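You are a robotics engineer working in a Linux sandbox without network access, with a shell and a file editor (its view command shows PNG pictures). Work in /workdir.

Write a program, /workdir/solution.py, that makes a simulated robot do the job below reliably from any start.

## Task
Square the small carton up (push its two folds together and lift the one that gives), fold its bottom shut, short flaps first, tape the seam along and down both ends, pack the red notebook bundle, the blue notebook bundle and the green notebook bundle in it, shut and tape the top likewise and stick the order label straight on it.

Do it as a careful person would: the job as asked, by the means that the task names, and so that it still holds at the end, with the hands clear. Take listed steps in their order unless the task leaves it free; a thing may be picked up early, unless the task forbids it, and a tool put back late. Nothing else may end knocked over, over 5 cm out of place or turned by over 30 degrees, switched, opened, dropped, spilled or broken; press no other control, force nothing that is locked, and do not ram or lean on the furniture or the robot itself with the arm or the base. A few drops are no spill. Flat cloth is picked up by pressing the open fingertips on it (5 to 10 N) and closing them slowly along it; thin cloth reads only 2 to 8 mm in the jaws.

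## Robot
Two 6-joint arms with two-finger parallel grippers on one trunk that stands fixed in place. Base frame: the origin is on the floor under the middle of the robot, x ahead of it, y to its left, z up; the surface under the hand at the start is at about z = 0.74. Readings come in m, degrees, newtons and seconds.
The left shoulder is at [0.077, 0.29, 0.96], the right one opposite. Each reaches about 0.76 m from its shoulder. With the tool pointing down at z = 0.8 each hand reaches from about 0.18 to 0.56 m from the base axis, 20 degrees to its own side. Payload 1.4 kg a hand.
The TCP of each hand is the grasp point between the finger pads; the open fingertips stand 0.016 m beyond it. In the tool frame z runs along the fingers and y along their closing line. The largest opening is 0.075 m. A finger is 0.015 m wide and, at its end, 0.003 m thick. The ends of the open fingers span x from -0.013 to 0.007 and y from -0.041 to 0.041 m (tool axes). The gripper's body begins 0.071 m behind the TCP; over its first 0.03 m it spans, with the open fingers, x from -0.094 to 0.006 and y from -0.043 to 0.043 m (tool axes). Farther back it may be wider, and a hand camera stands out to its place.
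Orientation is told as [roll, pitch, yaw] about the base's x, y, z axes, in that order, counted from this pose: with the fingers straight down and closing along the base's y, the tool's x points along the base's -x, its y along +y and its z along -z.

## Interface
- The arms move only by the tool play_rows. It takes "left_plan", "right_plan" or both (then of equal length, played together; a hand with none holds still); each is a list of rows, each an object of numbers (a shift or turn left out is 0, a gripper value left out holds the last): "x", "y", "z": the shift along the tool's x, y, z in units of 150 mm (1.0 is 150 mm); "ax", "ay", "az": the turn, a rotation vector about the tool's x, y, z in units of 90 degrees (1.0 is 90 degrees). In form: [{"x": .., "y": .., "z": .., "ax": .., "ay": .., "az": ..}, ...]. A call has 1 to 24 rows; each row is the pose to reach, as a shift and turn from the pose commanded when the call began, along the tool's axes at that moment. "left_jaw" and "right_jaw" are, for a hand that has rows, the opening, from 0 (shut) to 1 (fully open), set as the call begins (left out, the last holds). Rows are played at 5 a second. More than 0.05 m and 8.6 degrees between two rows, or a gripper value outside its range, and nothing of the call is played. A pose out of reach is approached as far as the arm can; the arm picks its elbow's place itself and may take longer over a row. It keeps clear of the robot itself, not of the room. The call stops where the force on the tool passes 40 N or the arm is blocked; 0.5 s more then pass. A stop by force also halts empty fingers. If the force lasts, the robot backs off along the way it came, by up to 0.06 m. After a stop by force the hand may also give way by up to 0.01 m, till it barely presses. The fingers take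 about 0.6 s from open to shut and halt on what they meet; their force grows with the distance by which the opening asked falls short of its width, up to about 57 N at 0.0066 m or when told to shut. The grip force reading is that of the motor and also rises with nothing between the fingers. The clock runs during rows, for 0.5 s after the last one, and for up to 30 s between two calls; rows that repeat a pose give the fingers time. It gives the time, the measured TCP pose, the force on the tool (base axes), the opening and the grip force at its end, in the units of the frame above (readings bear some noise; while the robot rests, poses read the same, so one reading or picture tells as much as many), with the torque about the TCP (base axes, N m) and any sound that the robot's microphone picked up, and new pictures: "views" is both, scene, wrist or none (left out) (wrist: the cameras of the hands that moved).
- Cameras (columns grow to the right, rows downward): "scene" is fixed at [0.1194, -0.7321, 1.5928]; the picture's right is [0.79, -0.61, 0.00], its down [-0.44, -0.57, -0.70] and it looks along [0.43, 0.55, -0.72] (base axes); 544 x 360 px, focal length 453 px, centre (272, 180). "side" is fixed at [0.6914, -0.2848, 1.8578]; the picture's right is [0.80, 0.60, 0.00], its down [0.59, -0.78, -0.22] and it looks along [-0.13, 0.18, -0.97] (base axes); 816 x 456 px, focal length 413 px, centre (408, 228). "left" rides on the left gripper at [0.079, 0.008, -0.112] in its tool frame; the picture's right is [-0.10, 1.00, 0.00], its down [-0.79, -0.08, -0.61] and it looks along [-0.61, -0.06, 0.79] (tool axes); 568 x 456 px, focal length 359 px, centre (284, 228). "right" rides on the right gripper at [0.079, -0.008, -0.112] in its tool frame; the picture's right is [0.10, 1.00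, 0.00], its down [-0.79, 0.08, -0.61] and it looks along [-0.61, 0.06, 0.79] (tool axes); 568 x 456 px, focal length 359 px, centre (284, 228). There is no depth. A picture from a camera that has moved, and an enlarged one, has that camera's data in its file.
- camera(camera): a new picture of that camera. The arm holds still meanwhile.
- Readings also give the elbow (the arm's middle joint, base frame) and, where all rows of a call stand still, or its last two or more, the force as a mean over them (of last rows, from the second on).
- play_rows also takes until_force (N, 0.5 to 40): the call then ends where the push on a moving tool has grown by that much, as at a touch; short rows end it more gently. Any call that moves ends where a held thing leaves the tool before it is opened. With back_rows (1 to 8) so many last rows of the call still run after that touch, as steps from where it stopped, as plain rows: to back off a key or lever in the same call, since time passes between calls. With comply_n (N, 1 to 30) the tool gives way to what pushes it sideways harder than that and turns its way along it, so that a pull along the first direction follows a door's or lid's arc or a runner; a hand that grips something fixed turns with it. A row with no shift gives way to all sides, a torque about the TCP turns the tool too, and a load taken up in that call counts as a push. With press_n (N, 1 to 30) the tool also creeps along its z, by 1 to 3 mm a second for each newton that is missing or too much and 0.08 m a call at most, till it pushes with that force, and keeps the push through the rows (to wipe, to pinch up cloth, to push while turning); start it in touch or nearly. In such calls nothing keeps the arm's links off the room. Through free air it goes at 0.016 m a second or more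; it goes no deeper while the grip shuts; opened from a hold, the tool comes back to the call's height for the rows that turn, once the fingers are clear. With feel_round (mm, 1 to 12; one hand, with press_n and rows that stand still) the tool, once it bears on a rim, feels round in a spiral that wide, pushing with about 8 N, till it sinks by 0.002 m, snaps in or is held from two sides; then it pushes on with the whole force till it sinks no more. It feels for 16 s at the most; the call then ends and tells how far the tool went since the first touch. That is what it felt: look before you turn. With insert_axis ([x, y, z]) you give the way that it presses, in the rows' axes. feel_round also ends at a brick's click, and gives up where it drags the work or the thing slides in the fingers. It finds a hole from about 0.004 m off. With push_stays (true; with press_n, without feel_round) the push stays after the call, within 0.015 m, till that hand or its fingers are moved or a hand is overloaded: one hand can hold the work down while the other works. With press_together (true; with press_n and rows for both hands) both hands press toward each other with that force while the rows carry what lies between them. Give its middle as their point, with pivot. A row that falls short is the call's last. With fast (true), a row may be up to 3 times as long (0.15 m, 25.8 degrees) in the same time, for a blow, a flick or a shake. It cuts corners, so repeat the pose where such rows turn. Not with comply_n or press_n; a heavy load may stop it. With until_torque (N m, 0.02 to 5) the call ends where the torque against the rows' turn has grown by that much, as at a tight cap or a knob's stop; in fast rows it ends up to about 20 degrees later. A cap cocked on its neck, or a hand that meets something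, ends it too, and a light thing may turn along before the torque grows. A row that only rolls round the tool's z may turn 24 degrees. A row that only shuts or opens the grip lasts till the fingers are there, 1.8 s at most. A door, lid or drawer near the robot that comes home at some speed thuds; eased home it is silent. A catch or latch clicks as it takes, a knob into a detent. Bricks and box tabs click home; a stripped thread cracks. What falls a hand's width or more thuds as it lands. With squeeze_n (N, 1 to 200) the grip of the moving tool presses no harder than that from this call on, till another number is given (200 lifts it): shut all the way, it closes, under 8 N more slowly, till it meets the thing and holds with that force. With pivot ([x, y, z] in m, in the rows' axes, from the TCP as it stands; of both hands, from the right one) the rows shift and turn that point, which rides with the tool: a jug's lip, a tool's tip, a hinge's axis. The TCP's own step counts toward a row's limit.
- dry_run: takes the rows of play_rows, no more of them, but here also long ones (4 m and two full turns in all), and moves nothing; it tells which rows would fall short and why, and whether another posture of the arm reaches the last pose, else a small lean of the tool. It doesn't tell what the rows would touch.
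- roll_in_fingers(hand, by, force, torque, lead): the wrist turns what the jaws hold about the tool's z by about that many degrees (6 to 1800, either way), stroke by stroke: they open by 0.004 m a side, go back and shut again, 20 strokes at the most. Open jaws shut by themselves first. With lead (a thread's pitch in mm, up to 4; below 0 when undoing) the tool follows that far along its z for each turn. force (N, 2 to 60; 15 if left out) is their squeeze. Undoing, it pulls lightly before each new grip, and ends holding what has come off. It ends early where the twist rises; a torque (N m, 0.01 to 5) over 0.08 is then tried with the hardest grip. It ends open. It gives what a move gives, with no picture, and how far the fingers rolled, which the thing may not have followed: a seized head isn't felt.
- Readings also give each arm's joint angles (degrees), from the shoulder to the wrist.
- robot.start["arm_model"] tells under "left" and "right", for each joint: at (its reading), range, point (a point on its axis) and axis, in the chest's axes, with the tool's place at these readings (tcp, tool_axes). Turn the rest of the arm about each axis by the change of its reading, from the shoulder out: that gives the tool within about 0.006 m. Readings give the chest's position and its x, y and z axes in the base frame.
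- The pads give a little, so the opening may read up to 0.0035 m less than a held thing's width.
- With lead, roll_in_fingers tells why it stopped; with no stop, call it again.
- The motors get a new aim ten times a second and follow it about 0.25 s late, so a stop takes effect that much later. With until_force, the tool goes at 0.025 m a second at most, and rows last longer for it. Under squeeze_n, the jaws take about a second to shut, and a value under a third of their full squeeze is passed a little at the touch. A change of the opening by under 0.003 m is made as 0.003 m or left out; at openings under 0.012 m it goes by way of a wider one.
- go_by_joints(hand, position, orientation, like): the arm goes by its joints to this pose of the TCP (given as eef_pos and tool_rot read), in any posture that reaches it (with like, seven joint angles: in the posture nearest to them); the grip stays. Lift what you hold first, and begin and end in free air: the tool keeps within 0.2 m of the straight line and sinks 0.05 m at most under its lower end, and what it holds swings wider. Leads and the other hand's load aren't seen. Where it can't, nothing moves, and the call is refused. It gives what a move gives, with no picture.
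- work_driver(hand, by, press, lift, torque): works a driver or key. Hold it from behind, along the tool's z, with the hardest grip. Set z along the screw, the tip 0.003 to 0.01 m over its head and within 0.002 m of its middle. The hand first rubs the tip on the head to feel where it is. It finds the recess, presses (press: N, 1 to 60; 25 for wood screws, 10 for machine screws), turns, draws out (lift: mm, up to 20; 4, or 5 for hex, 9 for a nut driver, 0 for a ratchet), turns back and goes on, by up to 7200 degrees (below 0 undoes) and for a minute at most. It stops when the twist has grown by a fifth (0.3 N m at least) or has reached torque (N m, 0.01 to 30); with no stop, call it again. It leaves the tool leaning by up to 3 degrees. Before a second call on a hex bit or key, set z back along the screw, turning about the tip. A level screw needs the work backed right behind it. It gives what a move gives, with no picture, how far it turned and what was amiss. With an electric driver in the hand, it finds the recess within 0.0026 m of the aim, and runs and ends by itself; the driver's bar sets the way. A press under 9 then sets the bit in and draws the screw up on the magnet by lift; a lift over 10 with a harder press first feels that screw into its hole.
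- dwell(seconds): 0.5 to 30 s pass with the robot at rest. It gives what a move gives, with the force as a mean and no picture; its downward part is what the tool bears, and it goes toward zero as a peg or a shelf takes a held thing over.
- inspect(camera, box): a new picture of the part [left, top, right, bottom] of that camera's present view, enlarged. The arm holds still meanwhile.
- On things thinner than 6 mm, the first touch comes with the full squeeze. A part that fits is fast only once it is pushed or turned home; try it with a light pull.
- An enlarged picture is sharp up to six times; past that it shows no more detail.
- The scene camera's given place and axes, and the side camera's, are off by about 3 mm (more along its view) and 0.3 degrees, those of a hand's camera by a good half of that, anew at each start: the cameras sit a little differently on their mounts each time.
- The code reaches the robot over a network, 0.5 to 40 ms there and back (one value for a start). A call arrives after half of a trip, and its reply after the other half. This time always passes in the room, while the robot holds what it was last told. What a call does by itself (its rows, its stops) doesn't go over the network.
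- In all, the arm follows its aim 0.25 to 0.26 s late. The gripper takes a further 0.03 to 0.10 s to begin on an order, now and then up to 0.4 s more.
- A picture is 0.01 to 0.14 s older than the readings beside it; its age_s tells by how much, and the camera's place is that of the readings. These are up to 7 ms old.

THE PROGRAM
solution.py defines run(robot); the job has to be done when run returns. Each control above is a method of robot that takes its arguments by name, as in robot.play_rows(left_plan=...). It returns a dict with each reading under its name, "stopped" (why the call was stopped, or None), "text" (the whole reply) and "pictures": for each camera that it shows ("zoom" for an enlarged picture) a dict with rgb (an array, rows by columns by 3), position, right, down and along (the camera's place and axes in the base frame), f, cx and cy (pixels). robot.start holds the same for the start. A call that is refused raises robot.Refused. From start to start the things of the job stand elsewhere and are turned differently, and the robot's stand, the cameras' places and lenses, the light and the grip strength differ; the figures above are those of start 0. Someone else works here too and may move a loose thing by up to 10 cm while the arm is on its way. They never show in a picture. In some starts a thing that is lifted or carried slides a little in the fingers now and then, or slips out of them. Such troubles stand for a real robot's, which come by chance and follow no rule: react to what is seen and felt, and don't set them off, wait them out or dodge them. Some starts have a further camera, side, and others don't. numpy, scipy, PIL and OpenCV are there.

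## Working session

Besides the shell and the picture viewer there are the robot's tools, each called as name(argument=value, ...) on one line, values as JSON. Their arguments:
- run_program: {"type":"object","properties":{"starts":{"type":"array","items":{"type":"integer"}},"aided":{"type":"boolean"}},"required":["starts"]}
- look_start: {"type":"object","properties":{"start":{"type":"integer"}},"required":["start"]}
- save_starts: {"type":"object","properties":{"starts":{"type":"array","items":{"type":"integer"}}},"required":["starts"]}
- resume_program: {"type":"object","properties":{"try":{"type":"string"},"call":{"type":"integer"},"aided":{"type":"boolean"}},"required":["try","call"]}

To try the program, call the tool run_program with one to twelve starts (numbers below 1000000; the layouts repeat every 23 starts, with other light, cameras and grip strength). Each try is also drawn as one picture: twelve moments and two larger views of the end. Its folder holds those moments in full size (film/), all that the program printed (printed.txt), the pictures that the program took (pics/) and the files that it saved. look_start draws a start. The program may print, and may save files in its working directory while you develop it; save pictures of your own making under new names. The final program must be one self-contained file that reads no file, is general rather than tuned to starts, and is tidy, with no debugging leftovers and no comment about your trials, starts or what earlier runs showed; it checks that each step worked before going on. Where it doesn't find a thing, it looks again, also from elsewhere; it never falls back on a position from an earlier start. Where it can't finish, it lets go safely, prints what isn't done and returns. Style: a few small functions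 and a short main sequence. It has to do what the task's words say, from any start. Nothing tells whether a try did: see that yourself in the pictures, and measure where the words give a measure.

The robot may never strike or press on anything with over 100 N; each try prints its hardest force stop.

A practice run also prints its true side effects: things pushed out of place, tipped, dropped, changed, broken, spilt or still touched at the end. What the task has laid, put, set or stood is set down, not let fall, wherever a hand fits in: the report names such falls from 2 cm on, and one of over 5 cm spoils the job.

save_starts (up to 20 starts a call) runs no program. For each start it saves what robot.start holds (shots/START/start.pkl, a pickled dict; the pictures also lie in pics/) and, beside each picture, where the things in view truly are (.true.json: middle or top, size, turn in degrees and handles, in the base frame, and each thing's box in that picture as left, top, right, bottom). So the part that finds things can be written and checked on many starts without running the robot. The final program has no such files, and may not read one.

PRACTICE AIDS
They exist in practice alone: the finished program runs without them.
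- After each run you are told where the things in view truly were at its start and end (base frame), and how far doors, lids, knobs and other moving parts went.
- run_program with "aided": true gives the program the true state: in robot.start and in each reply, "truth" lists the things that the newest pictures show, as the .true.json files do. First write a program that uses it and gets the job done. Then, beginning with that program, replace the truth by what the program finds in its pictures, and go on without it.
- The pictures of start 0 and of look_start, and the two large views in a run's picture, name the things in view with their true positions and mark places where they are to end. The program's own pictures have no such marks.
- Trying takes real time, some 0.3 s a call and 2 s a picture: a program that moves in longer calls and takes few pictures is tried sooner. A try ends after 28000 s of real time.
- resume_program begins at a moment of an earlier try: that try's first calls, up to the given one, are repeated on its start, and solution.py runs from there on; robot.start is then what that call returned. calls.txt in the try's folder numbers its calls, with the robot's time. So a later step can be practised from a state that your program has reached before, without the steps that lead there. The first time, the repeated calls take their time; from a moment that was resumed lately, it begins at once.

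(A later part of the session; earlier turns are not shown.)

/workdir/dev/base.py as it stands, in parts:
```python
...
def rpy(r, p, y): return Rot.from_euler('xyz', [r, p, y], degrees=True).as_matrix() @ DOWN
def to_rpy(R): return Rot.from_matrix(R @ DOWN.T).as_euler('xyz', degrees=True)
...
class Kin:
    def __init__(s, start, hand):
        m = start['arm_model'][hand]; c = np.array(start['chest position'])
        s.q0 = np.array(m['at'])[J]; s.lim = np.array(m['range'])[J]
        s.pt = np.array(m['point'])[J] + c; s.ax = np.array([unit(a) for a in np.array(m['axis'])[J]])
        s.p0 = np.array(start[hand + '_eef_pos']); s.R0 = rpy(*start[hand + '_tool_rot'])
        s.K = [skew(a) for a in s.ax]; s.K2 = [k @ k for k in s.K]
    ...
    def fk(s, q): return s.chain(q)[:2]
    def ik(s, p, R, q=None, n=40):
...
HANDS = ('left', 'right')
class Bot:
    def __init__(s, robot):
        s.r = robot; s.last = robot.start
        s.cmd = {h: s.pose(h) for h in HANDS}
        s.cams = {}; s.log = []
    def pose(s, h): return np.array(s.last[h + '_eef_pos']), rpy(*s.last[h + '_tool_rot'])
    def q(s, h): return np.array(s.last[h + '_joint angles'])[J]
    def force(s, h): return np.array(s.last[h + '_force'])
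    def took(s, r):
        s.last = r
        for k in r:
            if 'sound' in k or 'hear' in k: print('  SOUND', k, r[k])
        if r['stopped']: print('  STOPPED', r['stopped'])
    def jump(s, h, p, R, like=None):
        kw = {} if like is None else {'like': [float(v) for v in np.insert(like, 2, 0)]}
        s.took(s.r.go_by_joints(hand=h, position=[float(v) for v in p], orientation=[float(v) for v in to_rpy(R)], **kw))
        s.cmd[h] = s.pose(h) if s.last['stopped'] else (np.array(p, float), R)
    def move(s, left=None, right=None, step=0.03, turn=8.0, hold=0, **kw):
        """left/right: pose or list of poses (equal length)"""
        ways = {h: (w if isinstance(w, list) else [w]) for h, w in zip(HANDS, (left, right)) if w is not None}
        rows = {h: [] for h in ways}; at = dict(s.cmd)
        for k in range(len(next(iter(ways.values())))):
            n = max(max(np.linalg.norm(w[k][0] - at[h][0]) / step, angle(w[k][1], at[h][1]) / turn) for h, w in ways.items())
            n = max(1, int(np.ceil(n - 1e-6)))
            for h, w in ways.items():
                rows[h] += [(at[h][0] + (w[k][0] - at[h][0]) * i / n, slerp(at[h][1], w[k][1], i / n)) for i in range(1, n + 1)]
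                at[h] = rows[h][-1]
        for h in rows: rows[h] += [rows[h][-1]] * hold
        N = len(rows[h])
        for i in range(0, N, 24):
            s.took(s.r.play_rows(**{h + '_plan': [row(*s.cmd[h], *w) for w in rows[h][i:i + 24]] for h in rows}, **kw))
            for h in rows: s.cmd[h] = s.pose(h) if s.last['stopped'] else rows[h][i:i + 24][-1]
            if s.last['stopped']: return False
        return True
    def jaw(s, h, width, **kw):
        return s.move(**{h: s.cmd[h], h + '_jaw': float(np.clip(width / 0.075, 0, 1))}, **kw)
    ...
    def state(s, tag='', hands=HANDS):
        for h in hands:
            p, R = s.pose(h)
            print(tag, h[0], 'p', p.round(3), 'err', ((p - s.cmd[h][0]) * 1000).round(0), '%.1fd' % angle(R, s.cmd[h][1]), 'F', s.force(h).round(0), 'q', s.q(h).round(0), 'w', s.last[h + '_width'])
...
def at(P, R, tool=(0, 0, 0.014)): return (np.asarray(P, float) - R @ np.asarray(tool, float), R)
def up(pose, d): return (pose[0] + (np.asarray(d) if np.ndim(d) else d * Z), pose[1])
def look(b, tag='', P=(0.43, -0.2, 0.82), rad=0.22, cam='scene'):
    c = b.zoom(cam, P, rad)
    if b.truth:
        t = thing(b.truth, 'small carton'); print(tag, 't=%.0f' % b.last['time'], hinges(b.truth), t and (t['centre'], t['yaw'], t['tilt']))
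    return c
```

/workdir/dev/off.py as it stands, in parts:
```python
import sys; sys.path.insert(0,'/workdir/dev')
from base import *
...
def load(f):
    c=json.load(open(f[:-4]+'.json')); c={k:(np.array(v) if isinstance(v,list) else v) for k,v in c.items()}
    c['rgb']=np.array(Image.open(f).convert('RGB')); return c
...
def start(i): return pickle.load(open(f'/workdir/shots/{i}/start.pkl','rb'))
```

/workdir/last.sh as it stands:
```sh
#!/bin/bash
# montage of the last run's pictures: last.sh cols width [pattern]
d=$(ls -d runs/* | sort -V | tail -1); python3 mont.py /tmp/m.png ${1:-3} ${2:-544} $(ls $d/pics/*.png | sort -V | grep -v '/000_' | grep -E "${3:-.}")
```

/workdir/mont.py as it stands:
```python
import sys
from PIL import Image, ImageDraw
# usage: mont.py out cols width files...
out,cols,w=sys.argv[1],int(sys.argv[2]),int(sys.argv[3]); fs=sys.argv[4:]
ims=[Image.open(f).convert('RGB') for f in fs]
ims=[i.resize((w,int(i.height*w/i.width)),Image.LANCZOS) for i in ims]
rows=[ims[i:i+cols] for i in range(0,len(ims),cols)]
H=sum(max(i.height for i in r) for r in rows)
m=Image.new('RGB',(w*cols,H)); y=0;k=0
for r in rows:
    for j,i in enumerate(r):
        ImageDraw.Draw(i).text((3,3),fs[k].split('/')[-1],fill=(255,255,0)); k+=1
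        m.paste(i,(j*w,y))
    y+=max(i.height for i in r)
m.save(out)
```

run_program(starts=[2], aided=true)

```text
start 2: the program ran to its end; ended at 23 s after 19 calls; force stops 0; side effects: none; picture: runs/006_start2/film.png
truly, at the start (base frame, m): small carton middle [0.435, -0.145, 0.742], turned -90.0 degrees; notebook bundle middle [0.307, 0.012, 0.786], turned 97.0 degrees; small carton inside top [0.385, -0.145, 0.823], turned -90.0 degrees; notebook bundle middle [0.405, 0.132, 0.786], turned -90.0 degrees; notebook bundle middle [0.492, 0.283, 0.786], turned 27.0 degrees; order label middle [0.59, 0.1, 0.815], turned -90.0 degrees; small carton left bottom flap middle [0.343, -0.115, 0.748], turned to 0.0 degrees (shut 90.0, open 0.0); small carton front bottom flap middle [0.339, -0.145, 0.742], turned to 0.0 degrees (shut 90.0, open 0.0); small carton left wall middle [0.435, -0.115, 0.748], turned to 2.0 degrees (shut 90.0, open 0.0); small carton back bottom flap middle [0.339, -0.305, 0.751], turned to 0.0 degrees (shut 90.0, open 0.0); small carton left top flap middle [0.527, -0.115, 0.748], turned to 0.0 degrees (shut 90.0, open 0.0); small carton right bottom flap middle [0.343, -0.335, 0.745], turned to -0.0 degrees (shut 90.0, open 0.0); small carton back wall middle [0.435, -0.305, 0.751], turned to 178.0 degrees (shut 90.0, open 0.0); small carton front top flap middle [0.531, -0.145, 0.742], turned to 0.0 degrees (shut 90.0, open 0.0); label feeder middle [0.616, 0.1, 0.777], turned -90.0 degrees; small carton right wall middle [0.435, -0.335, 0.745], turned to 2.0 degrees (shut 90.0, open 0.0)
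truly, at the end (base frame, m): small carton middle [0.44, -0.126, 0.742], turned -92.0 degrees; notebook bundle middle [0.307, 0.012, 0.786], turned 97.0 degrees; small carton inside top [0.39, -0.124, 0.823], turned -92.0 degrees; notebook bundle middle [0.405, 0.132, 0.786], turned -90.0 degrees; notebook bundle middle [0.492, 0.283, 0.786], turned 27.0 degrees; order label middle [0.59, 0.1, 0.815], turned -90.0 degrees; small carton right wall middle [0.433, -0.316, 0.745], turned to 2.0 degrees (shut 90.0, open 0.0); small carton back wall middle [0.434, -0.286, 0.751], turned to 178.0 degrees (shut 90.0, open 0.0); small carton left wall middle [0.441, -0.096, 0.748], turned to 2.0 degrees (shut 90.0, open 0.0); small carton right bottom flap middle [0.34, -0.313, 0.745], turned to 0.0 degrees (shut 90.0, open 0.0); small carton back bottom flap middle [0.338, -0.282, 0.751], turned to 0.0 degrees (shut 90.0, open 0.0); small carton left bottom flap middle [0.348, -0.093, 0.748], turned to 0.0 degrees (shut 90.0, open 0.0); small carton right top flap middle [0.525, -0.319, 0.745], turned to 0.0 degrees (shut 90.0, open 0.0); small carton back top flap middle [0.53, -0.289, 0.751], turned to 0.0 degrees (shut 90.0, open 0.0); small carton left top flap middle [0.533, -0.099, 0.748], turned to 0.0 degrees (shut 90.0, open 0.0); small carton front bottom flap middle [0.343, -0.122, 0.742], turned to -0.0 degrees (shut 90.0, open 0.0)
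truly, parts that move: small carton left bottom flap turns from 90 (shut) to 0 (open) degrees: 0 at the start, 0 to 0 on the way, 0 at the end; small carton front bottom flap turns from 90 (shut) to 0 (open) degrees: 0 at the start, 0 to 0 on the way, -0 at the end; small carton left wall turns from 90 (shut) to 0 (open) degrees: 2 at the start, 2 to 2 on the way, 2 at the end; small carton back bottom flap turns from 90 (shut) to 0 (open) degrees: 0 at the start, 0 to 0 on the way, 0 at the end; small carton left top flap turns from 90 (shut) to 0 (open) degrees: 0 at the start, 0 to 0 on the way, 0 at the end; small carton right bottom flap turns from 90 (shut) to 0 (open) degrees: -0 at the start, -0 to -0 on the way, 0 at the end; small carton back wall turns from 90 (shut) to 0 (open) degrees: 178 at the start, 178 to 178 on the way, 178 at the end; small carton front top flap turns from 90 (shut) to 0 (open) degrees: 0 at the start, 0 to 0 on the way, -0 at the end
 2.6d F [ 1. -1.  2.] q [27. 52. 84. 27. 62. 32.] w 0.0
dz0.005 r p [ 0.418 -0.414  0.777] err [-18.  31.  20.] 5.9d F [-1.  0.  1.] q [-29.  62.  66.  72.  56. -35.] w 0.0
dz0 l p [ 0.428 -0.001  0.771] err [-8. 13. 15.] 2.6d F [-0. -1.  2.] q [27. 52. 85. 26. 62. 32.] w 0.0
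dz0 r p [ 0.417 -0.415  0.772] err [-18.  30.  20.] 5.8d F [-0.  1.  1.] q [-29.  63.  66.  72.  56. -36.] w 0.0
dz-0.005 l p [0.428 0.    0.766] err [-7. 14. 14.] 2.6d F [ 0. -1.  2.] q [27. 53. 85. 26. 62. 31.] w 0.0
dz-0.005 r p [ 0.417 -0.414  0.767] err [-18.  31.  20.] 5.7d F [-2.  2.  2.] q [-29.  64.  66.  71.  56. -36.] w 0.0
dz-0.01 l p [0.428 0.    0.761] err [-7. 14. 15.] 2.6d F [ 0. -1.  2.] q [27. 54. 85. 25. 62. 31.] w 0.0
dz-0.01 r p [ 0.416 -0.414  0.766] err [-19.  30.  24.] 5.5d F [-4.  4.  3.] q [-29.  64.  66.  71.  56. -36.] w 0.0
down t=11 kbf=0 ktf=0 kw=178 lbf=0 ltf=0 lw=2 rbf=0 rtf=0 rw=2 ([0.435, -0.145, 0.746], -90.0, 2)
push l p [0.426 0.001 0.761] err [-9. 15.  5.] 2.8d F [ 1. -1. -1.] q [27. 54. 85. 25. 62. 31.] w 0.0
push r p [ 0.414 -0.385  0.766] err [-21.  24.  14.] 5.5d F [ 4. -5.  0.] q [-26.  60.  74.  65.  55. -32.] w 0.0
push t=13 kbf=0 ktf=0 kw=178 fbf=0 lbf=0 ltf=0 lw=2 rbf=0 rtf=0 rw=2 ([0.439, -0.128, 0.746], -92.0, 2)
20 l p [0.426 0.001 0.761] err [-9. 15.  5.] 2.8d F [ 3. -2. -1.] q [27. 54. 85. 25. 62. 31.] w 0.0
20 r p [ 0.413 -0.353  0.802] err [-22.  32.   4.] 5.5d F [ 7. -5. -3.] q [-22.  52.  80.  65.  54. -27.] w 0.0
20 t=16 kbf=0 ktf=0 kw=178 fbf=0 lbf=0 ltf=0 lw=2 rbf=0 rtf=0 rw=2 ([0.44, -0.126, 0.742], -92.0, 0)
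60 l p [0.426 0.001 0.761] err [-9. 15.  5.] 2.8d F [ 3. -3. -0.] q [27. 54. 85. 25. 62. 31.] w 0.0
60 r p [ 0.414 -0.289  0.868] err [-21.  37.  -1.] 5.7d F [ 5. -3. -1.] q [-13.  40.  86.  65.  52. -17.] w 0.0
60 t=18 kbf=0 ktf=0 kw=178 fbf=0 lbf=0 ltf=0 lw=2 rbf=0 rtf=0 rw=2 ([0.44, -0.126, 0.742], -92.0, 0)
95 l p [0.426 0.001 0.761] err [-9. 15.  5.] 2.8d F [ 3. -2. -1.] q [27. 54. 85. 25. 62. 31.] w 0.0
95 r p [ 0.415 -0.208  0.878] err [-20.  38.  -8.] 5.8d F [ 6. -1.  0.] q [-2. 34. 92. 55. 51. -2.] w 0.0
95 t=20 kbf=0 ktf=0 kw=178 fbf=0 ftf=0 lbf=0 ltf=0 lw=2 rbf=0 rw=2 ([0.44, -0.126, 0.742], -92.0, 0)
30 l p [0.426 0.001 0.761] err [-9. 15.  5.] 2.8d F [ 2. -2. -2.] q [27. 54. 85. 25. 62. 31.] w 0.0
30 r p [ 0.414 -0.336  0.831] err [-21.  39.  11.] 5.1d F [-5.  3.  0.] q [-20.  47.  82.  66.  53. -25.] w 0.0
30 t=23 kbf=0 ktf=0 kw=178 fbf=0 lbf=0 ltf=0 lw=2 rbf=0 rtf=0 rw=2 ([0.44, -0.126, 0.742], -92.0, 0)
```

```bash
cd /workdir; ./last.sh 3 500
```

```text
(no output)
```

View /tmp/m.png

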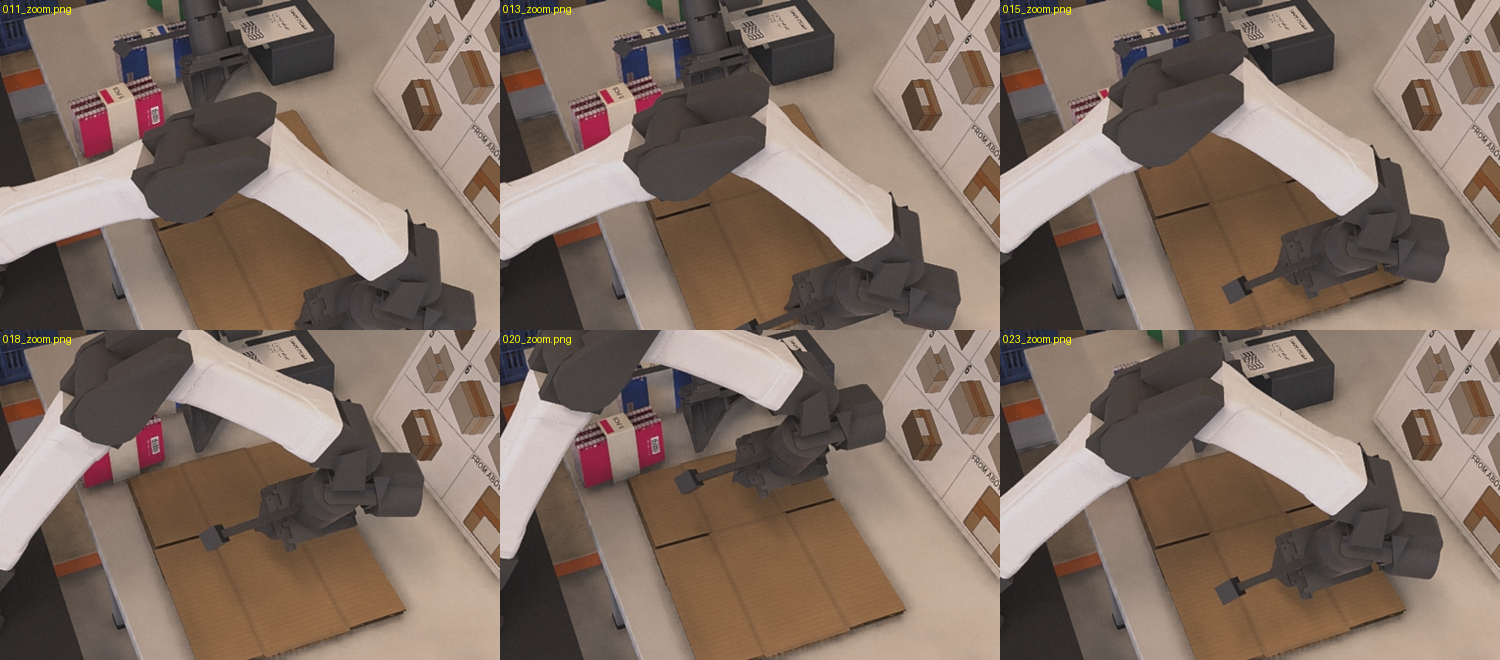

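```bash
cd /workdir; head -6 runs/006_start2/printed.txt; head -4 runs/006_start2/calls.txt
cat dev/base.py - > solution.py <<'E'
def run(robot):
    b=Bot(robot); H=['right']
    p,R=b.cmd['right']
    for d in ([0,-0.2,0],[0.1,-0.2,0],[0.1,-0.2,-0.15],[0,-0.2,-0.15],[0,0,-0.15],[0,0,0]):
        b.move(right=(p+d,R)); b.state(str(d),H)
    b.move(right=(p,R),hold=5); b.state('hold',H)
    b.move(right=(p+[0,-0.2,-0.1],rpy(45,0,0))); b.state('rot',H); print(b.last['right_tool_rot'])
    b.move(right=(p+[0,-0.2,-0.1],rpy(0,0,0))); b.state('rot',H); print(b.last['right_tool_rot'])
    b.move(right=(p+[0.05,-0.4,-0.1],rpy(0,0,0)),right_jaw=0); b.state('jaw',H)
    b.move(right=(p,R),right_jaw=1); b.state('jaw',H)
    for k in range(6): b.move(right=up(b.cmd['right'],[0,-0.002,0])); b.state('small',H)
E
```

```text
above l p [ 0.428 -0.001  0.792] err [-7. 13. 15.] 2.6d F [ 2. -0.  2.] q [27. 50. 84. 29. 62. 31.] w 0.0
above r p [ 0.418 -0.413  0.792] err [-18.  32.  20.] 5.9d F [-1.  2.  3.] q [-28.  61.  66.  74.  56. -35.] w 0.0
dz0.01 l p [ 0.428 -0.001  0.782] err [-7. 13. 15.] 2.7d F [0. 0. 1.] q [27. 51. 84. 28. 62. 32.] w 0.0
dz0.01 r p [ 0.417 -0.413  0.781] err [-18.  32.  19.] 5.7d F [-2.  2.  2.] q [-29.  62.  66.  73.  56. -35.] w 0.0
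dz0.005 l p [ 0.428 -0.001  0.777] err [-7. 13. 15.] 2.6d F [ 1. -1.  2.] q [27. 52. 84. 27. 62. 32.] w 0.0
dz0.005 r p [ 0.418 -0.414  0.777] err [-18.  31.  20.] 5.9d F [-1.  0.  1.] q [-29.  62.  66.  72.  56. -35.] w 0.0
1 3.4 s play_rows
2 4.7 s play_rows
3 5.8 s play_rows
4 7.0 s play_rows
```

run_program(starts=[2])

```text
start 2: the program ran to its end; ended at 25 s after 17 calls; force stops 0; side effects: none; picture: runs/007_start2/film.png
truly, at the start (base frame, m): small carton middle [0.435, -0.145, 0.742], turned -90.0 degrees; notebook bundle middle [0.307, 0.012, 0.786], turned 97.0 degrees; small carton inside top [0.385, -0.145, 0.823], turned -90.0 degrees; notebook bundle middle [0.405, 0.132, 0.786], turned -90.0 degrees; notebook bundle middle [0.492, 0.283, 0.786], turned 27.0 degrees; order label middle [0.59, 0.1, 0.815], turned -90.0 degrees; small carton left bottom flap middle [0.343, -0.115, 0.748], turned to 0.0 degrees (shut 90.0, open 0.0); small carton front bottom flap middle [0.339, -0.145, 0.742], turned to 0.0 degrees (shut 90.0, open 0.0); small carton left wall middle [0.435, -0.115, 0.748], turned to 2.0 degrees (shut 90.0, open 0.0); small carton back bottom flap middle [0.339, -0.305, 0.751], turned to 0.0 degrees (shut 90.0, open 0.0); small carton left top flap middle [0.527, -0.115, 0.748], turned to 0.0 degrees (shut 90.0, open 0.0); small carton right bottom flap middle [0.343, -0.335, 0.745], turned to -0.0 degrees (shut 90.0, open 0.0); small carton back wall middle [0.435, -0.305, 0.751], turned to 178.0 degrees (shut 90.0, open 0.0); small carton front top flap middle [0.531, -0.145, 0.742], turned to 0.0 degrees (shut 90.0, open 0.0); label feeder middle [0.616, 0.1, 0.777], turned -90.0 degrees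; small carton right wall middle [0.435, -0.335, 0.745], turned to 2.0 degrees (shut 90.0, open 0.0)
truly, at the end (base frame, m): small carton middle [0.435, -0.145, 0.742], turned -90.0 degrees; notebook bundle middle [0.307, 0.012, 0.786], turned 97.0 degrees; small carton inside top [0.385, -0.145, 0.823], turned -90.0 degrees; notebook bundle middle [0.405, 0.132, 0.786], turned -90.0 degrees; notebook bundle middle [0.492, 0.283, 0.786], turned 27.0 degrees; order label middle [0.59, 0.1, 0.815], turned -90.0 degrees; small carton left bottom flap middle [0.343, -0.115, 0.748], turned to 0.0 degrees (shut 90.0, open 0.0); small carton front bottom flap middle [0.339, -0.145, 0.742], turned to 0.0 degrees (shut 90.0, open 0.0); small carton left wall middle [0.435, -0.115, 0.748], turned to 2.0 degrees (shut 90.0, open 0.0); small carton back bottom flap middle [0.339, -0.305, 0.751], turned to 0.0 degrees (shut 90.0, open 0.0); small carton right bottom flap middle [0.343, -0.335, 0.745], turned to -0.0 degrees (shut 90.0, open 0.0); small carton left top flap middle [0.527, -0.115, 0.748], turned to 0.0 degrees (shut 90.0, open 0.0); small carton back wall middle [0.435, -0.305, 0.751], turned to 178.0 degrees (shut 90.0, open 0.0); small carton front top flap middle [0.531, -0.145, 0.742], turned to 0.0 degrees (shut 90.0, open 0.0); small carton right wall middle [0.435, -0.335, 0.745], turned to 2.0 degrees (shut 90.0, open 0.0); label feeder middle [0.616, 0.1, 0.777], turned -90.0 degrees
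truly, parts that move: small carton left bottom flap turns from 90 (shut) to 0 (open) degrees: 0 at the start, 0 to 0 on the way, 0 at the end; small carton front bottom flap turns from 90 (shut) to 0 (open) degrees: 0 at the start, 0 to 0 on the way, 0 at the end; small carton left wall turns from 90 (shut) to 0 (open) degrees: 2 at the start, 2 to 2 on the way, 2 at the end; small carton back bottom flap turns from 90 (shut) to 0 (open) degrees: 0 at the start, 0 to 0 on the way, 0 at the end; small carton left top flap turns from 90 (shut) to 0 (open) degrees: 0 at the start, 0 to 0 on the way, 0 at the end; small carton right bottom flap turns from 90 (shut) to 0 (open) degrees: -0 at the start, -0 to -0 on the way, -0 at the end; small carton back wall turns from 90 (shut) to 0 (open) degrees: 178 at the start, 178 to 178 on the way, 178 at the end; small carton front top flap turns from 90 (shut) to 0 (open) degrees: 0 at the start, 0 to 0 on the way, 0 at the end
[0, -0.2, 0] r p [ 0.263 -0.284  1.001] err [2. 0. 0.] 0.5d F [3. 2. 1.] q [  4.  -6. 105.  80.  91.   4.] w 0.0751
[0.1, -0.2, 0] r p [ 0.358 -0.283  1.001] err [-2.  1.  1.] 0.5d F [-6. -0. -4.] q [ 3. 15. 82. 82. 91.  3.] w 0.0751
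[0.1, -0.2, -0.15] r p [ 0.363 -0.284  0.857] err [2. 1. 6.] 0.9d F [1. 0. 2.] q [  3.  21. 108.  50.  91.   3.] w 0.0751
[0, -0.2, -0.15] r p [ 0.262 -0.287  0.851] err [ 2. -3.  0.] 0.6d F [ 5. -1.  0.] q [  3.   3. 133.  45.  91.   3.] w 0.0751
[0, 0, -0.15] r p [ 0.26  -0.086  0.851] err [-1. -2.  1.] 0.5d F [-3. -4. -1.] q [ 41.  18. 114.  48.  90.  41.] w 0.0751
[0, 0, 0] r p [ 0.262 -0.085  0.995] err [ 1. -0. -5.] 0.9d F [-1. -3. -4.] q [41. 13. 87. 81. 90. 41.] w 0.0751
hold r p [ 0.262 -0.085  0.995] err [ 1. -0. -5.] 0.9d F [ 0. -2. -2.] q [41. 13. 87. 81. 90. 41.] w 0.0751
rot r p [ 0.259 -0.283  0.9  ] err [-2.  1. -0.] 0.7d F [-5.  4. -1.] q [-22.  11. 124.  65.  50. -30.] w 0.0751
[44.3, 0.0, 0.0]
rot r p [ 0.26  -0.285  0.9  ] err [-0. -0. -0.] 0.5d F [ 1. -2. -1.] q [  3.  -2. 126.  57.  90.   3.] w 0.0751
[0.2, 0.5, 0.1]
jaw r p [ 0.308 -0.483  0.902] err [-3.  2.  1.] 0.6d F [-4.  5. -2.] q [-32.  18. 102.  60.  90. -32.] w 0.0
jaw r p [ 0.26  -0.086  1.   ] err [-1. -2. -0.] 0.6d F [-4. -4. -3.] q [41. 11. 88. 81. 90. 41.] w 0.0748
small r p [ 0.261 -0.086  1.   ] err [-0.  0. -0.] 0.7d F [-3. -3. -2.] q [41. 11. 88. 81. 90. 41.] w 0.0748
small r p [ 0.261 -0.086  1.   ] err [ 0.  2. -0.] 0.7d F [-2.  0. -0.] q [41. 11. 88. 81. 90. 41.] w 0.0748
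small r p [ 0.261 -0.088  1.001] err [1. 3. 0.] 0.6d F [2. 1. 1.] q [41. 11. 88. 81. 90. 41.] w 0.0748
small r p [ 0.261 -0.089  1.   ] err [ 0.  4. -1.] 0.6d F [2. 4. 2.] q [41. 11. 88. 81. 90. 41.] w 0.0748
small r p [ 0.261 -0.09   1.   ] err [ 0.  4. -1.] 0.5d F [2. 4. 1.] q [40. 11. 88. 81. 90. 40.] w 0.0748
small r p [ 0.26  -0.093  0.999] err [-1.  4. -1.] 0.5d F [-0.  1. -1.] q [40. 11. 88. 81. 90. 40.] w 0.0748
```

```bash
cd /workdir; python3 - <<'E'
s=open('dev/base.py').read()
s=s.replace("""            if 'sound' in k or 'hear' in k: print('  SOUND', k, r[k])
""","""            if not (k in ('stopped', 'text', 'time', 'truth', 'pictures') or k.startswith(('left_', 'right_', 'chest')) or 'joints allow' in k): print('  NOTE', k, r[k])
""")
open('dev/base.py','w').write(s)
E
cat dev/base.py - > solution.py <<'E'
def run(robot):
    b=Bot(robot)
    RL=rpy(-35,0,0); RR=rpy(45,0,0)
    L=at([0.435,-0.022,0.745],RL); R=at([0.435,-0.435,0.742],RR)
    b.move(left=up(L,0.12),right=up(R,0.12),left_jaw=0,right_jaw=0); print(b.last['text']); b.state()
    b.jump('left',*up(L,0.1));b.jump('right',*up(R,0.1))
    b.move(left=up(L,0.02),right=up(R,0.02)); b.state('above')
    for dz in (0.005,0,-0.005,-0.01):
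        b.move(left=up(L,dz),right=up(R,dz),hold=2); b.state('dz%g'%dz)
    b.move(left=L,right=R)
    b.move(right=at([0.435,-0.39,0.740],RR),step=0.005,views='wrist'); b.state('push'); look(b,'push',cam='side')
    hy=-0.255+0.012
    def arc(a,r): return at([0.435,hy-r*np.cos(np.radians(a)),0.742+r*np.sin(np.radians(a))],RR)
    b.move(right=[arc(a,r) for a,r in ((5,0.145),(10,0.143),(15,0.14),(20,0.135))],step=0.006,views='wrist'); b.state('20'); look(b,'20',cam='side')
    b.move(right=[arc(a,0.135) for a in range(25,96,5)]); b.state('95'); look(b,'95')
    b.move(right=[arc(a,0.135) for a in range(90,29,-5)]); look(b,'30',cam='side')
E
```

```text
(no output)
```

run_program(starts=[2], aided=true)

```text
start 2: the program crashed; ended at 4 s after 3 calls; force stops 0; side effects: none; picture: runs/008_start2/film.png
truly, at the start (base frame, m): small carton middle [0.435, -0.145, 0.742], turned -90.0 degrees; notebook bundle middle [0.307, 0.012, 0.786], turned 97.0 degrees; small carton inside top [0.385, -0.145, 0.823], turned -90.0 degrees; notebook bundle middle [0.405, 0.132, 0.786], turned -90.0 degrees; notebook bundle middle [0.492, 0.283, 0.786], turned 27.0 degrees; order label middle [0.59, 0.1, 0.815], turned -90.0 degrees; small carton left bottom flap middle [0.343, -0.115, 0.748], turned to 0.0 degrees (shut 90.0, open 0.0); small carton front bottom flap middle [0.339, -0.145, 0.742], turned to 0.0 degrees (shut 90.0, open 0.0); small carton left wall middle [0.435, -0.115, 0.748], turned to 2.0 degrees (shut 90.0, open 0.0); small carton back bottom flap middle [0.339, -0.305, 0.751], turned to 0.0 degrees (shut 90.0, open 0.0); small carton left top flap middle [0.527, -0.115, 0.748], turned to 0.0 degrees (shut 90.0, open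 0.0); small carton right bottom flap middle [0.343, -0.335, 0.745], turned to -0.0 degrees (shut 90.0, open 0.0); small carton back wall middle [0.435, -0.305, 0.751], turned to 178.0 degrees (shut 90.0, open 0.0); small carton front top flap middle [0.531, -0.145, 0.742], turned to 0.0 degrees (shut 90.0, open 0.0); label feeder middle [0.616, 0.1, 0.777], turned -90.0 degrees; small carton right wall middle [0.435, -0.335, 0.745], turned to 2.0 degrees (shut 90.0, open 0.0)
truly, at the end (base frame, m): small carton middle [0.435, -0.145, 0.742], turned -90.0 degrees; notebook bundle middle [0.307, 0.012, 0.786], turned 97.0 degrees; small carton inside top [0.385, -0.145, 0.823], turned -90.0 degrees; notebook bundle middle [0.405, 0.132, 0.786], turned -90.0 degrees; notebook bundle middle [0.492, 0.283, 0.786], turned 27.0 degrees; order label middle [0.59, 0.1, 0.815], turned -90.0 degrees; small carton left wall middle [0.435, -0.115, 0.748], turned to 2.0 degrees (shut 90.0, open 0.0); small carton right wall middle [0.435, -0.335, 0.745], turned to 2.0 degrees (shut 90.0, open 0.0); small carton back wall middle [0.435, -0.305, 0.751], turned to 178.0 degrees (shut 90.0, open 0.0); small carton right bottom flap middle [0.343, -0.335, 0.745], turned to -0.0 degrees (shut 90.0, open 0.0); small carton back bottom flap middle [0.339, -0.305, 0.751], turned to 0.0 degrees (shut 90.0, open 0.0); small carton left bottom flap middle [0.343, -0.115, 0.748], turned to 0.0 degrees (shut 90.0, open 0.0); small carton left top flap middle [0.527, -0.115, 0.748], turned to 0.0 degrees (shut 90.0, open 0.0); small carton right top flap middle [0.527, -0.335, 0.745], turned to -0.0 degrees (shut 90.0, open 0.0); small carton back top flap middle [0.531, -0.305, 0.751],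 turned to 0.0 degrees (shut 90.0, open 0.0); small carton front bottom flap middle [0.339, -0.145, 0.742], turned to 0.0 degrees (shut 90.0, open 0.0)
truly, parts that move: small carton left bottom flap turns from 90 (shut) to 0 (open) degrees: 0 at the start, 0 to 0 on the way, 0 at the end; small carton front bottom flap turns from 90 (shut) to 0 (open) degrees: 0 at the start, 0 to 0 on the way, 0 at the end; small carton left wall turns from 90 (shut) to 0 (open) degrees: 2 at the start, 2 to 2 on the way, 2 at the end; small carton back bottom flap turns from 90 (shut) to 0 (open) degrees: 0 at the start, 0 to 0 on the way, 0 at the end; small carton left top flap turns from 90 (shut) to 0 (open) degrees: 0 at the start, 0 to 0 on the way, 0 at the end; small carton right bottom flap turns from 90 (shut) to 0 (open) degrees: -0 at the start, -0 to -0 on the way, -0 at the end; small carton back wall turns from 90 (shut) to 0 (open) degrees: 178 at the start, 178 to 178 on the way, 178 at the end; small carton front top flap turns from 90 (shut) to 0 (open) degrees: 0 at the start, 0 to 0 on the way, 0 at the end
  NOTE right hand out of reach, approached as far as the arm can row 14 (row 14: joint 4 at its end (1 is at the shoulder); short by 0.02 m and 2.0 degrees)
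time: 3.4
left_eef_pos: [0.4216, -0.0003, 0.8867]
left_tool_rot: [-31.8, -0.2, -0.4]
left_force: [-3.7, 0.8, -0.8]
left_wrist_torque: [0.09, -0.04, 0.02]
left_width: 0.0
left_grasp_force: 38.4
left_joint angles: [27.7, 40.9, 0.0, 76.7, 46.4, 62.1, 31.2]
left_elbow: [0.2309, 0.21, 1.1599]
right_eef_pos: [0.4132, -0.4026, 0.8874]
right_tool_rot: [39.1, -0.4, -0.1]
right_force: [-6.8, 5.4, -1.7]
right_wrist_torque: [-0.06, 0.0, -0.01]
right_width: 0.0
right_grasp_force: 37.4
right_joint angles: [-27.6, 50.6, 0.0, 62.6, 87.1, 55.8, -34.0]
right_elbow: [0.2581, -0.404, 1.1281]
right hand out of reach, approached as far as the arm can: row 14 (row 14: joint 4 at its end (1 is at the shoulder); short by 0.02 m and 2.0 degrees)
left joints allow a turn about the tool's z of: [150.0, -80.0]
right joints allow a turn about the tool's z of: [160.0, -80.0]
chest position: [-0.0, 0.0, 0.9599]
chest axes: [[1.0, 0.0, 0.0], [0.0, 1.0, 0.0], [0.0, 0.0, 1.0]]
 l p [ 0.422 -0.     0.887] err [-13.  14.  10.] 3.2d F [-4.  1. -1.] q [28. 41. 77. 46. 62. 31.] w 0.0
 r p [ 0.413 -0.403  0.887] err [-22.  42.  16.] 5.9d F [-7.  5. -2.] q [-28.  51.  63.  87.  56. -34.] w 0.0
Traceback (most recent call last):
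  File "solution.py", line 123, in run
    b.jump('left',*up(L,0.1));b.jump('right',*up(R,0.1))
                              ~~~~~~^^^^^^^^^^^^^^^^^^^^
  File "solution.py", line 71, in jump
    s.took(s.r.go_by_joints(hand=h, position=[float(v) for v in p], orientation=[float(v) for v in to_rpy(R)], **kw))
           ~~~~~~~~~~~~~~~~^^^^^^^^^^^^^^^^^^^^^^^^^^^^^^^^^^^^^^^^^^^^^^^^^^^^^^^^^^^^^^^^^^^^^^^^^^^^^^^^^^^^^^^^^
Refused: it found no way there; nothing moved
```

```bash
cd /workdir; ./last.sh 3 450
```

```text
Traceback (most recent call last):
AttributeError: '_idat' object has no attribute 'fileno'

During handling of the above exception, another exception occurred:

Traceback (most recent call last):
  File "/workdir/mont.py", line 15, in <module>
    m.save(out)
    ~~~~~~^^^^^
ValueError: cannot write empty image
```

View /tmp/m.png

```bash
cd /workdir; python3 - <<'E'
s=open('dev/base.py').read()
s=s.replace("""        s.cams = {}; s.log = []
""","""        s.cams = {}; s.log = []
        import pickle
        st = robot.start if 'arm_model' in robot.start else pickle.load(open('/workdir/shots/2/start.pkl', 'rb'))
        s.kin = {h: Kin(st, h) for h in HANDS}; s.truth = robot.start.get('truth')
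""")
s=s.replace("""        N = len(rows[h])
""","""        N = len(rows[h])
        for h in rows:
            q = s.q(h)
            for w in rows[h]:
                q, e = s.kin[h].ik(*w, q)
                if e > 0.002: raise RuntimeError('unreachable %s %s %s q=%s e=%.3f' % (h, w[0], to_rpy(w[1]).round(), q.round(), e))
""")
open('dev/base.py','w').write(s)
E
cat > dev/fake.py <<'E'
"""kinematic stand-in: python3 dev/fake.py [start]"""
import sys,runpy; sys.path.insert(0,'/workdir/dev')
from off import *
class Fake:
    class Refused(Exception): pass
    def __init__(s,i):
        s.start=start(i); T={}
        for f in glob.glob(f'/workdir/shots/{i}/pics/*.true.json'):
            for t in json.load(open(f))['things']: T[(t['name'],str(t.get('centre')))]=t
        s.start['truth']=list(T.values())
        s.k={h:Kin(s.start,h) for h in HANDS}; s.q={h:s.k[h].q0 for h in HANDS}; s.c={h:s.k[h].fk(s.q[h]) for h in HANDS}; s.w={h:0.075 for h in HANDS}
    def rep(s):
        r={k:v for k,v in s.start.items() if k!='arm_model'}
        for h in HANDS:
            r[h+'_eef_pos']=list(s.c[h][0]); r[h+'_tool_rot']=list(to_rpy(s.c[h][1])); r[h+'_joint angles']=list(np.insert(s.q[h],2,0)); r[h+'_width']=s.w[h]
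        r['pictures']=dict(r['pictures'],zoom=r['pictures']['scene'])
        return r
    def play_rows(s,**kw):
        for h in HANDS:
            p0,R0=s.c[h]
            if h+'_jaw' in kw: s.w[h]=kw[h+'_jaw']*0.075
            for w in kw.get(h+'_plan',[]):
                p=p0+R0@np.array([w.get(k,0) for k in 'xyz'])*0.15; R=R0@Rot.from_rotvec([w.get('a'+k,0)*np.pi/2 for k in 'xyz']).as_matrix()
                s.q[h],e=s.k[h].ik(p,R,s.q[h]); s.c[h]=(p,R)
                assert e<0.002,(h,p,s.q[h],e)
        return s.rep()
    def go_by_joints(s,hand,position,orientation,like=None):
        p,R=np.array(position),rpy(*orientation); s.q[hand],e=s.k[hand].ik(p,R,s.q[hand] if like is None else np.array(like)[J],100); s.c[hand]=(p,R)
        assert e<0.002,(hand,p,s.q[hand],e); return s.rep()
    def camera(s,**k): return s.rep()
    inspect=dwell=dry_run=camera
if __name__=='__main__':
    import io,contextlib,traceback
    try:
        with contextlib.redirect_stdout(io.StringIO()) if len(sys.argv)<3 else contextlib.nullcontext(): runpy.run_path('/workdir/solution.py')['run'](Fake(int(sys.argv[1]) if len(sys.argv)>1 else 2))
        print('fake ok')
    except Exception as e:
        print('FAKE FAIL',e,[(f.lineno,f.line[:70]) for f in traceback.extract_tb(e.__traceback__) if 'solution' in f.filename][:2])
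E
cat dev/base.py - > solution.py <<'E'
def run(robot):
    b=Bot(robot)
    RL=rpy(-40,0,0); RR=rpy(40,0,0)
    L=at([0.435,-0.022,0.74],RL); R=at([0.435,-0.435,0.738],RR)
    b.move(left=up(L,0.12),right=up(R,0.07),left_jaw=0,right_jaw=0)
    b.move(left=up(L,0.02),right=up(R,0.02)); b.state('above')
    for dz in (0.005,0,-0.005,-0.01):
        b.move(left=up(L,dz),right=up(R,dz),hold=2); b.state('dz%g'%dz)
    b.move(left=L,right=R)
    b.move(right=at([0.435,-0.39,0.738],RR),step=0.005,views='wrist'); b.state('push'); look(b,'push',cam='side')
    hy=-0.255+0.012
    def arc(a,r): return at([0.435,hy-r*np.cos(np.radians(a)),0.742+r*np.sin(np.radians(a))],RR)
    b.move(right=[arc(a,r) for a,r in ((5,0.145),(10,0.143),(15,0.14),(20,0.135))],step=0.006,views='wrist'); b.state('20'); look(b,'20',cam='side')
    b.move(right=[arc(a,0.135) for a in range(25,96,5)]); b.state('95'); look(b,'95')
    b.move(right=[arc(a,0.135) for a in range(90,29,-5)]); look(b,'30',cam='side')
E
python3 dev/fake.py
```

```text
FAKE FAIL unreachable right [ 0.435  -0.444   0.8187] [40.  0.  0.] q=[-31.  70.  42.  88.  57. -38.] e=0.018 [(130, 'b.move(left=up(L,0.12),right=up(R,0.07),left_jaw=0,right_jaw=0)'), (92, "if e > 0.002: raise RuntimeError('unreachable %s %s %s q=%s e=%.3f' % ")]
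```

run_program(starts=[2], aided=true)

```text
start 2: the program crashed; ended at 0 s after 0 calls; force stops 0; side effects: none; picture: runs/009_start2/film.png
truly, at the start (base frame, m): small carton middle [0.435, -0.145, 0.742], turned -90.0 degrees; notebook bundle middle [0.307, 0.012, 0.786], turned 97.0 degrees; small carton inside top [0.385, -0.145, 0.823], turned -90.0 degrees; notebook bundle middle [0.405, 0.132, 0.786], turned -90.0 degrees; notebook bundle middle [0.492, 0.283, 0.786], turned 27.0 degrees; order label middle [0.59, 0.1, 0.815], turned -90.0 degrees; small carton left bottom flap middle [0.343, -0.115, 0.748], turned to 0.0 degrees (shut 90.0, open 0.0); small carton front bottom flap middle [0.339, -0.145, 0.742], turned to 0.0 degrees (shut 90.0, open 0.0); small carton left wall middle [0.435, -0.115, 0.748], turned to 2.0 degrees (shut 90.0, open 0.0); small carton back bottom flap middle [0.339, -0.305, 0.751], turned to 0.0 degrees (shut 90.0, open 0.0); small carton left top flap middle [0.527, -0.115, 0.748], turned to 0.0 degrees (shut 90.0, open 0.0); small carton right bottom flap middle [0.343, -0.335, 0.745], turned to -0.0 degrees (shut 90.0, open 0.0); small carton back wall middle [0.435, -0.305, 0.751], turned to 178.0 degrees (shut 90.0, open 0.0); small carton front top flap middle [0.531, -0.145, 0.742], turned to 0.0 degrees (shut 90.0, open 0.0); label feeder middle [0.616, 0.1, 0.777], turned -90.0 degrees; small carton right wall middle [0.435, -0.335, 0.745], turned to 2.0 degrees (shut 90.0, open 0.0)
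truly, at the end (base frame, m): small carton middle [0.435, -0.145, 0.742], turned -90.0 degrees; notebook bundle middle [0.307, 0.012, 0.786], turned 97.0 degrees; small carton inside top [0.385, -0.145, 0.823], turned -90.0 degrees; notebook bundle middle [0.405, 0.132, 0.786], turned -90.0 degrees; notebook bundle middle [0.492, 0.283, 0.786], turned 27.0 degrees; order label middle [0.59, 0.1, 0.815], turned -90.0 degrees; small carton left bottom flap middle [0.343, -0.115, 0.748], turned to 0.0 degrees (shut 90.0, open 0.0); small carton front bottom flap middle [0.339, -0.145, 0.742], turned to 0.0 degrees (shut 90.0, open 0.0); small carton left wall middle [0.435, -0.115, 0.748], turned to 2.0 degrees (shut 90.0, open 0.0); small carton back bottom flap middle [0.339, -0.305, 0.751], turned to 0.0 degrees (shut 90.0, open 0.0); small carton left top flap middle [0.527, -0.115, 0.748], turned to 0.0 degrees (shut 90.0, open 0.0); small carton right bottom flap middle [0.343, -0.335, 0.745], turned to -0.0 degrees (shut 90.0, open 0.0); small carton back wall middle [0.435, -0.305, 0.751], turned to 178.0 degrees (shut 90.0, open 0.0); small carton front top flap middle [0.531, -0.145, 0.742], turned to 0.0 degrees (shut 90.0, open 0.0); label feeder middle [0.616, 0.1, 0.777], turned -90.0 degrees; small carton right wall middle [0.435, -0.335, 0.745], turned to 2.0 degrees (shut 90.0, open 0.0)
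truly, parts that move: small carton left bottom flap turns from 90 (shut) to 0 (open) degrees: 0 at the start, 0 to 0 on the way, 0 at the end; small carton front bottom flap turns from 90 (shut) to 0 (open) degrees: 0 at the start, 0 to 0 on the way, 0 at the end; small carton left wall turns from 90 (shut) to 0 (open) degrees: 2 at the start, 2 to 2 on the way, 2 at the end; small carton back bottom flap turns from 90 (shut) to 0 (open) degrees: 0 at the start, 0 to 0 on the way, 0 at the end; small carton left top flap turns from 90 (shut) to 0 (open) degrees: 0 at the start, 0 to 0 on the way, 0 at the end; small carton right bottom flap turns from 90 (shut) to 0 (open) degrees: -0 at the start, -0 to -0 on the way, -0 at the end; small carton back wall turns from 90 (shut) to 0 (open) degrees: 178 at the start, 178 to 178 on the way, 178 at the end; small carton front top flap turns from 90 (shut) to 0 (open) degrees: 0 at the start, 0 to 0 on the way, 0 at the end
Traceback (most recent call last):
  File "solution.py", line 130, in run
    b.move(left=up(L,0.12),right=up(R,0.07),left_jaw=0,right_jaw=0)
    ~~~~~~^^^^^^^^^^^^^^^^^^^^^^^^^^^^^^^^^^^^^^^^^^^^^^^^^^^^^^^^^
  File "solution.py", line 92, in move
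    if e > 0.002: raise RuntimeError('unreachable %s %s %s q=%s e=%.3f' % (h, w[0], to_rpy(w[1]).round(), q.round(), e))
                  ^^^^^^^^^^^^^^^^^^^^^^^^^^^^^^^^^^^^^^^^^^^^^^^^^^^^^^^^^^^^^^^^^^^^^^^^^^^^^^^^^^^^^^^^^^^^^^^^^^^^^^
RuntimeError: unreachable right [ 0.435  -0.444   0.8187] [40.  0.  0.] q=[-31.  70.  42.  88.  57. -38.] e=0.018
```

```bash
cd /workdir; ./last.sh 3 450
```

```text
Traceback (most recent call last):
AttributeError: '_idat' object has no attribute 'fileno'

During handling of the above exception, another exception occurred:

Traceback (most recent call last):
  File "/workdir/mont.py", line 15, in <module>
    m.save(out)
    ~~~~~~^^^^^
ValueError: cannot write empty image
```

View /tmp/m.png

```bash
cd /workdir; sed -i 's/RR=rpy(40,0,0)/RR=rpy(42,-25,0)/' solution.py; python3 dev/fake.py; sed -i 's#python3 mont.py#python3 mont.py 2>/dev/null#' last.sh
```

```text
fake ok
```

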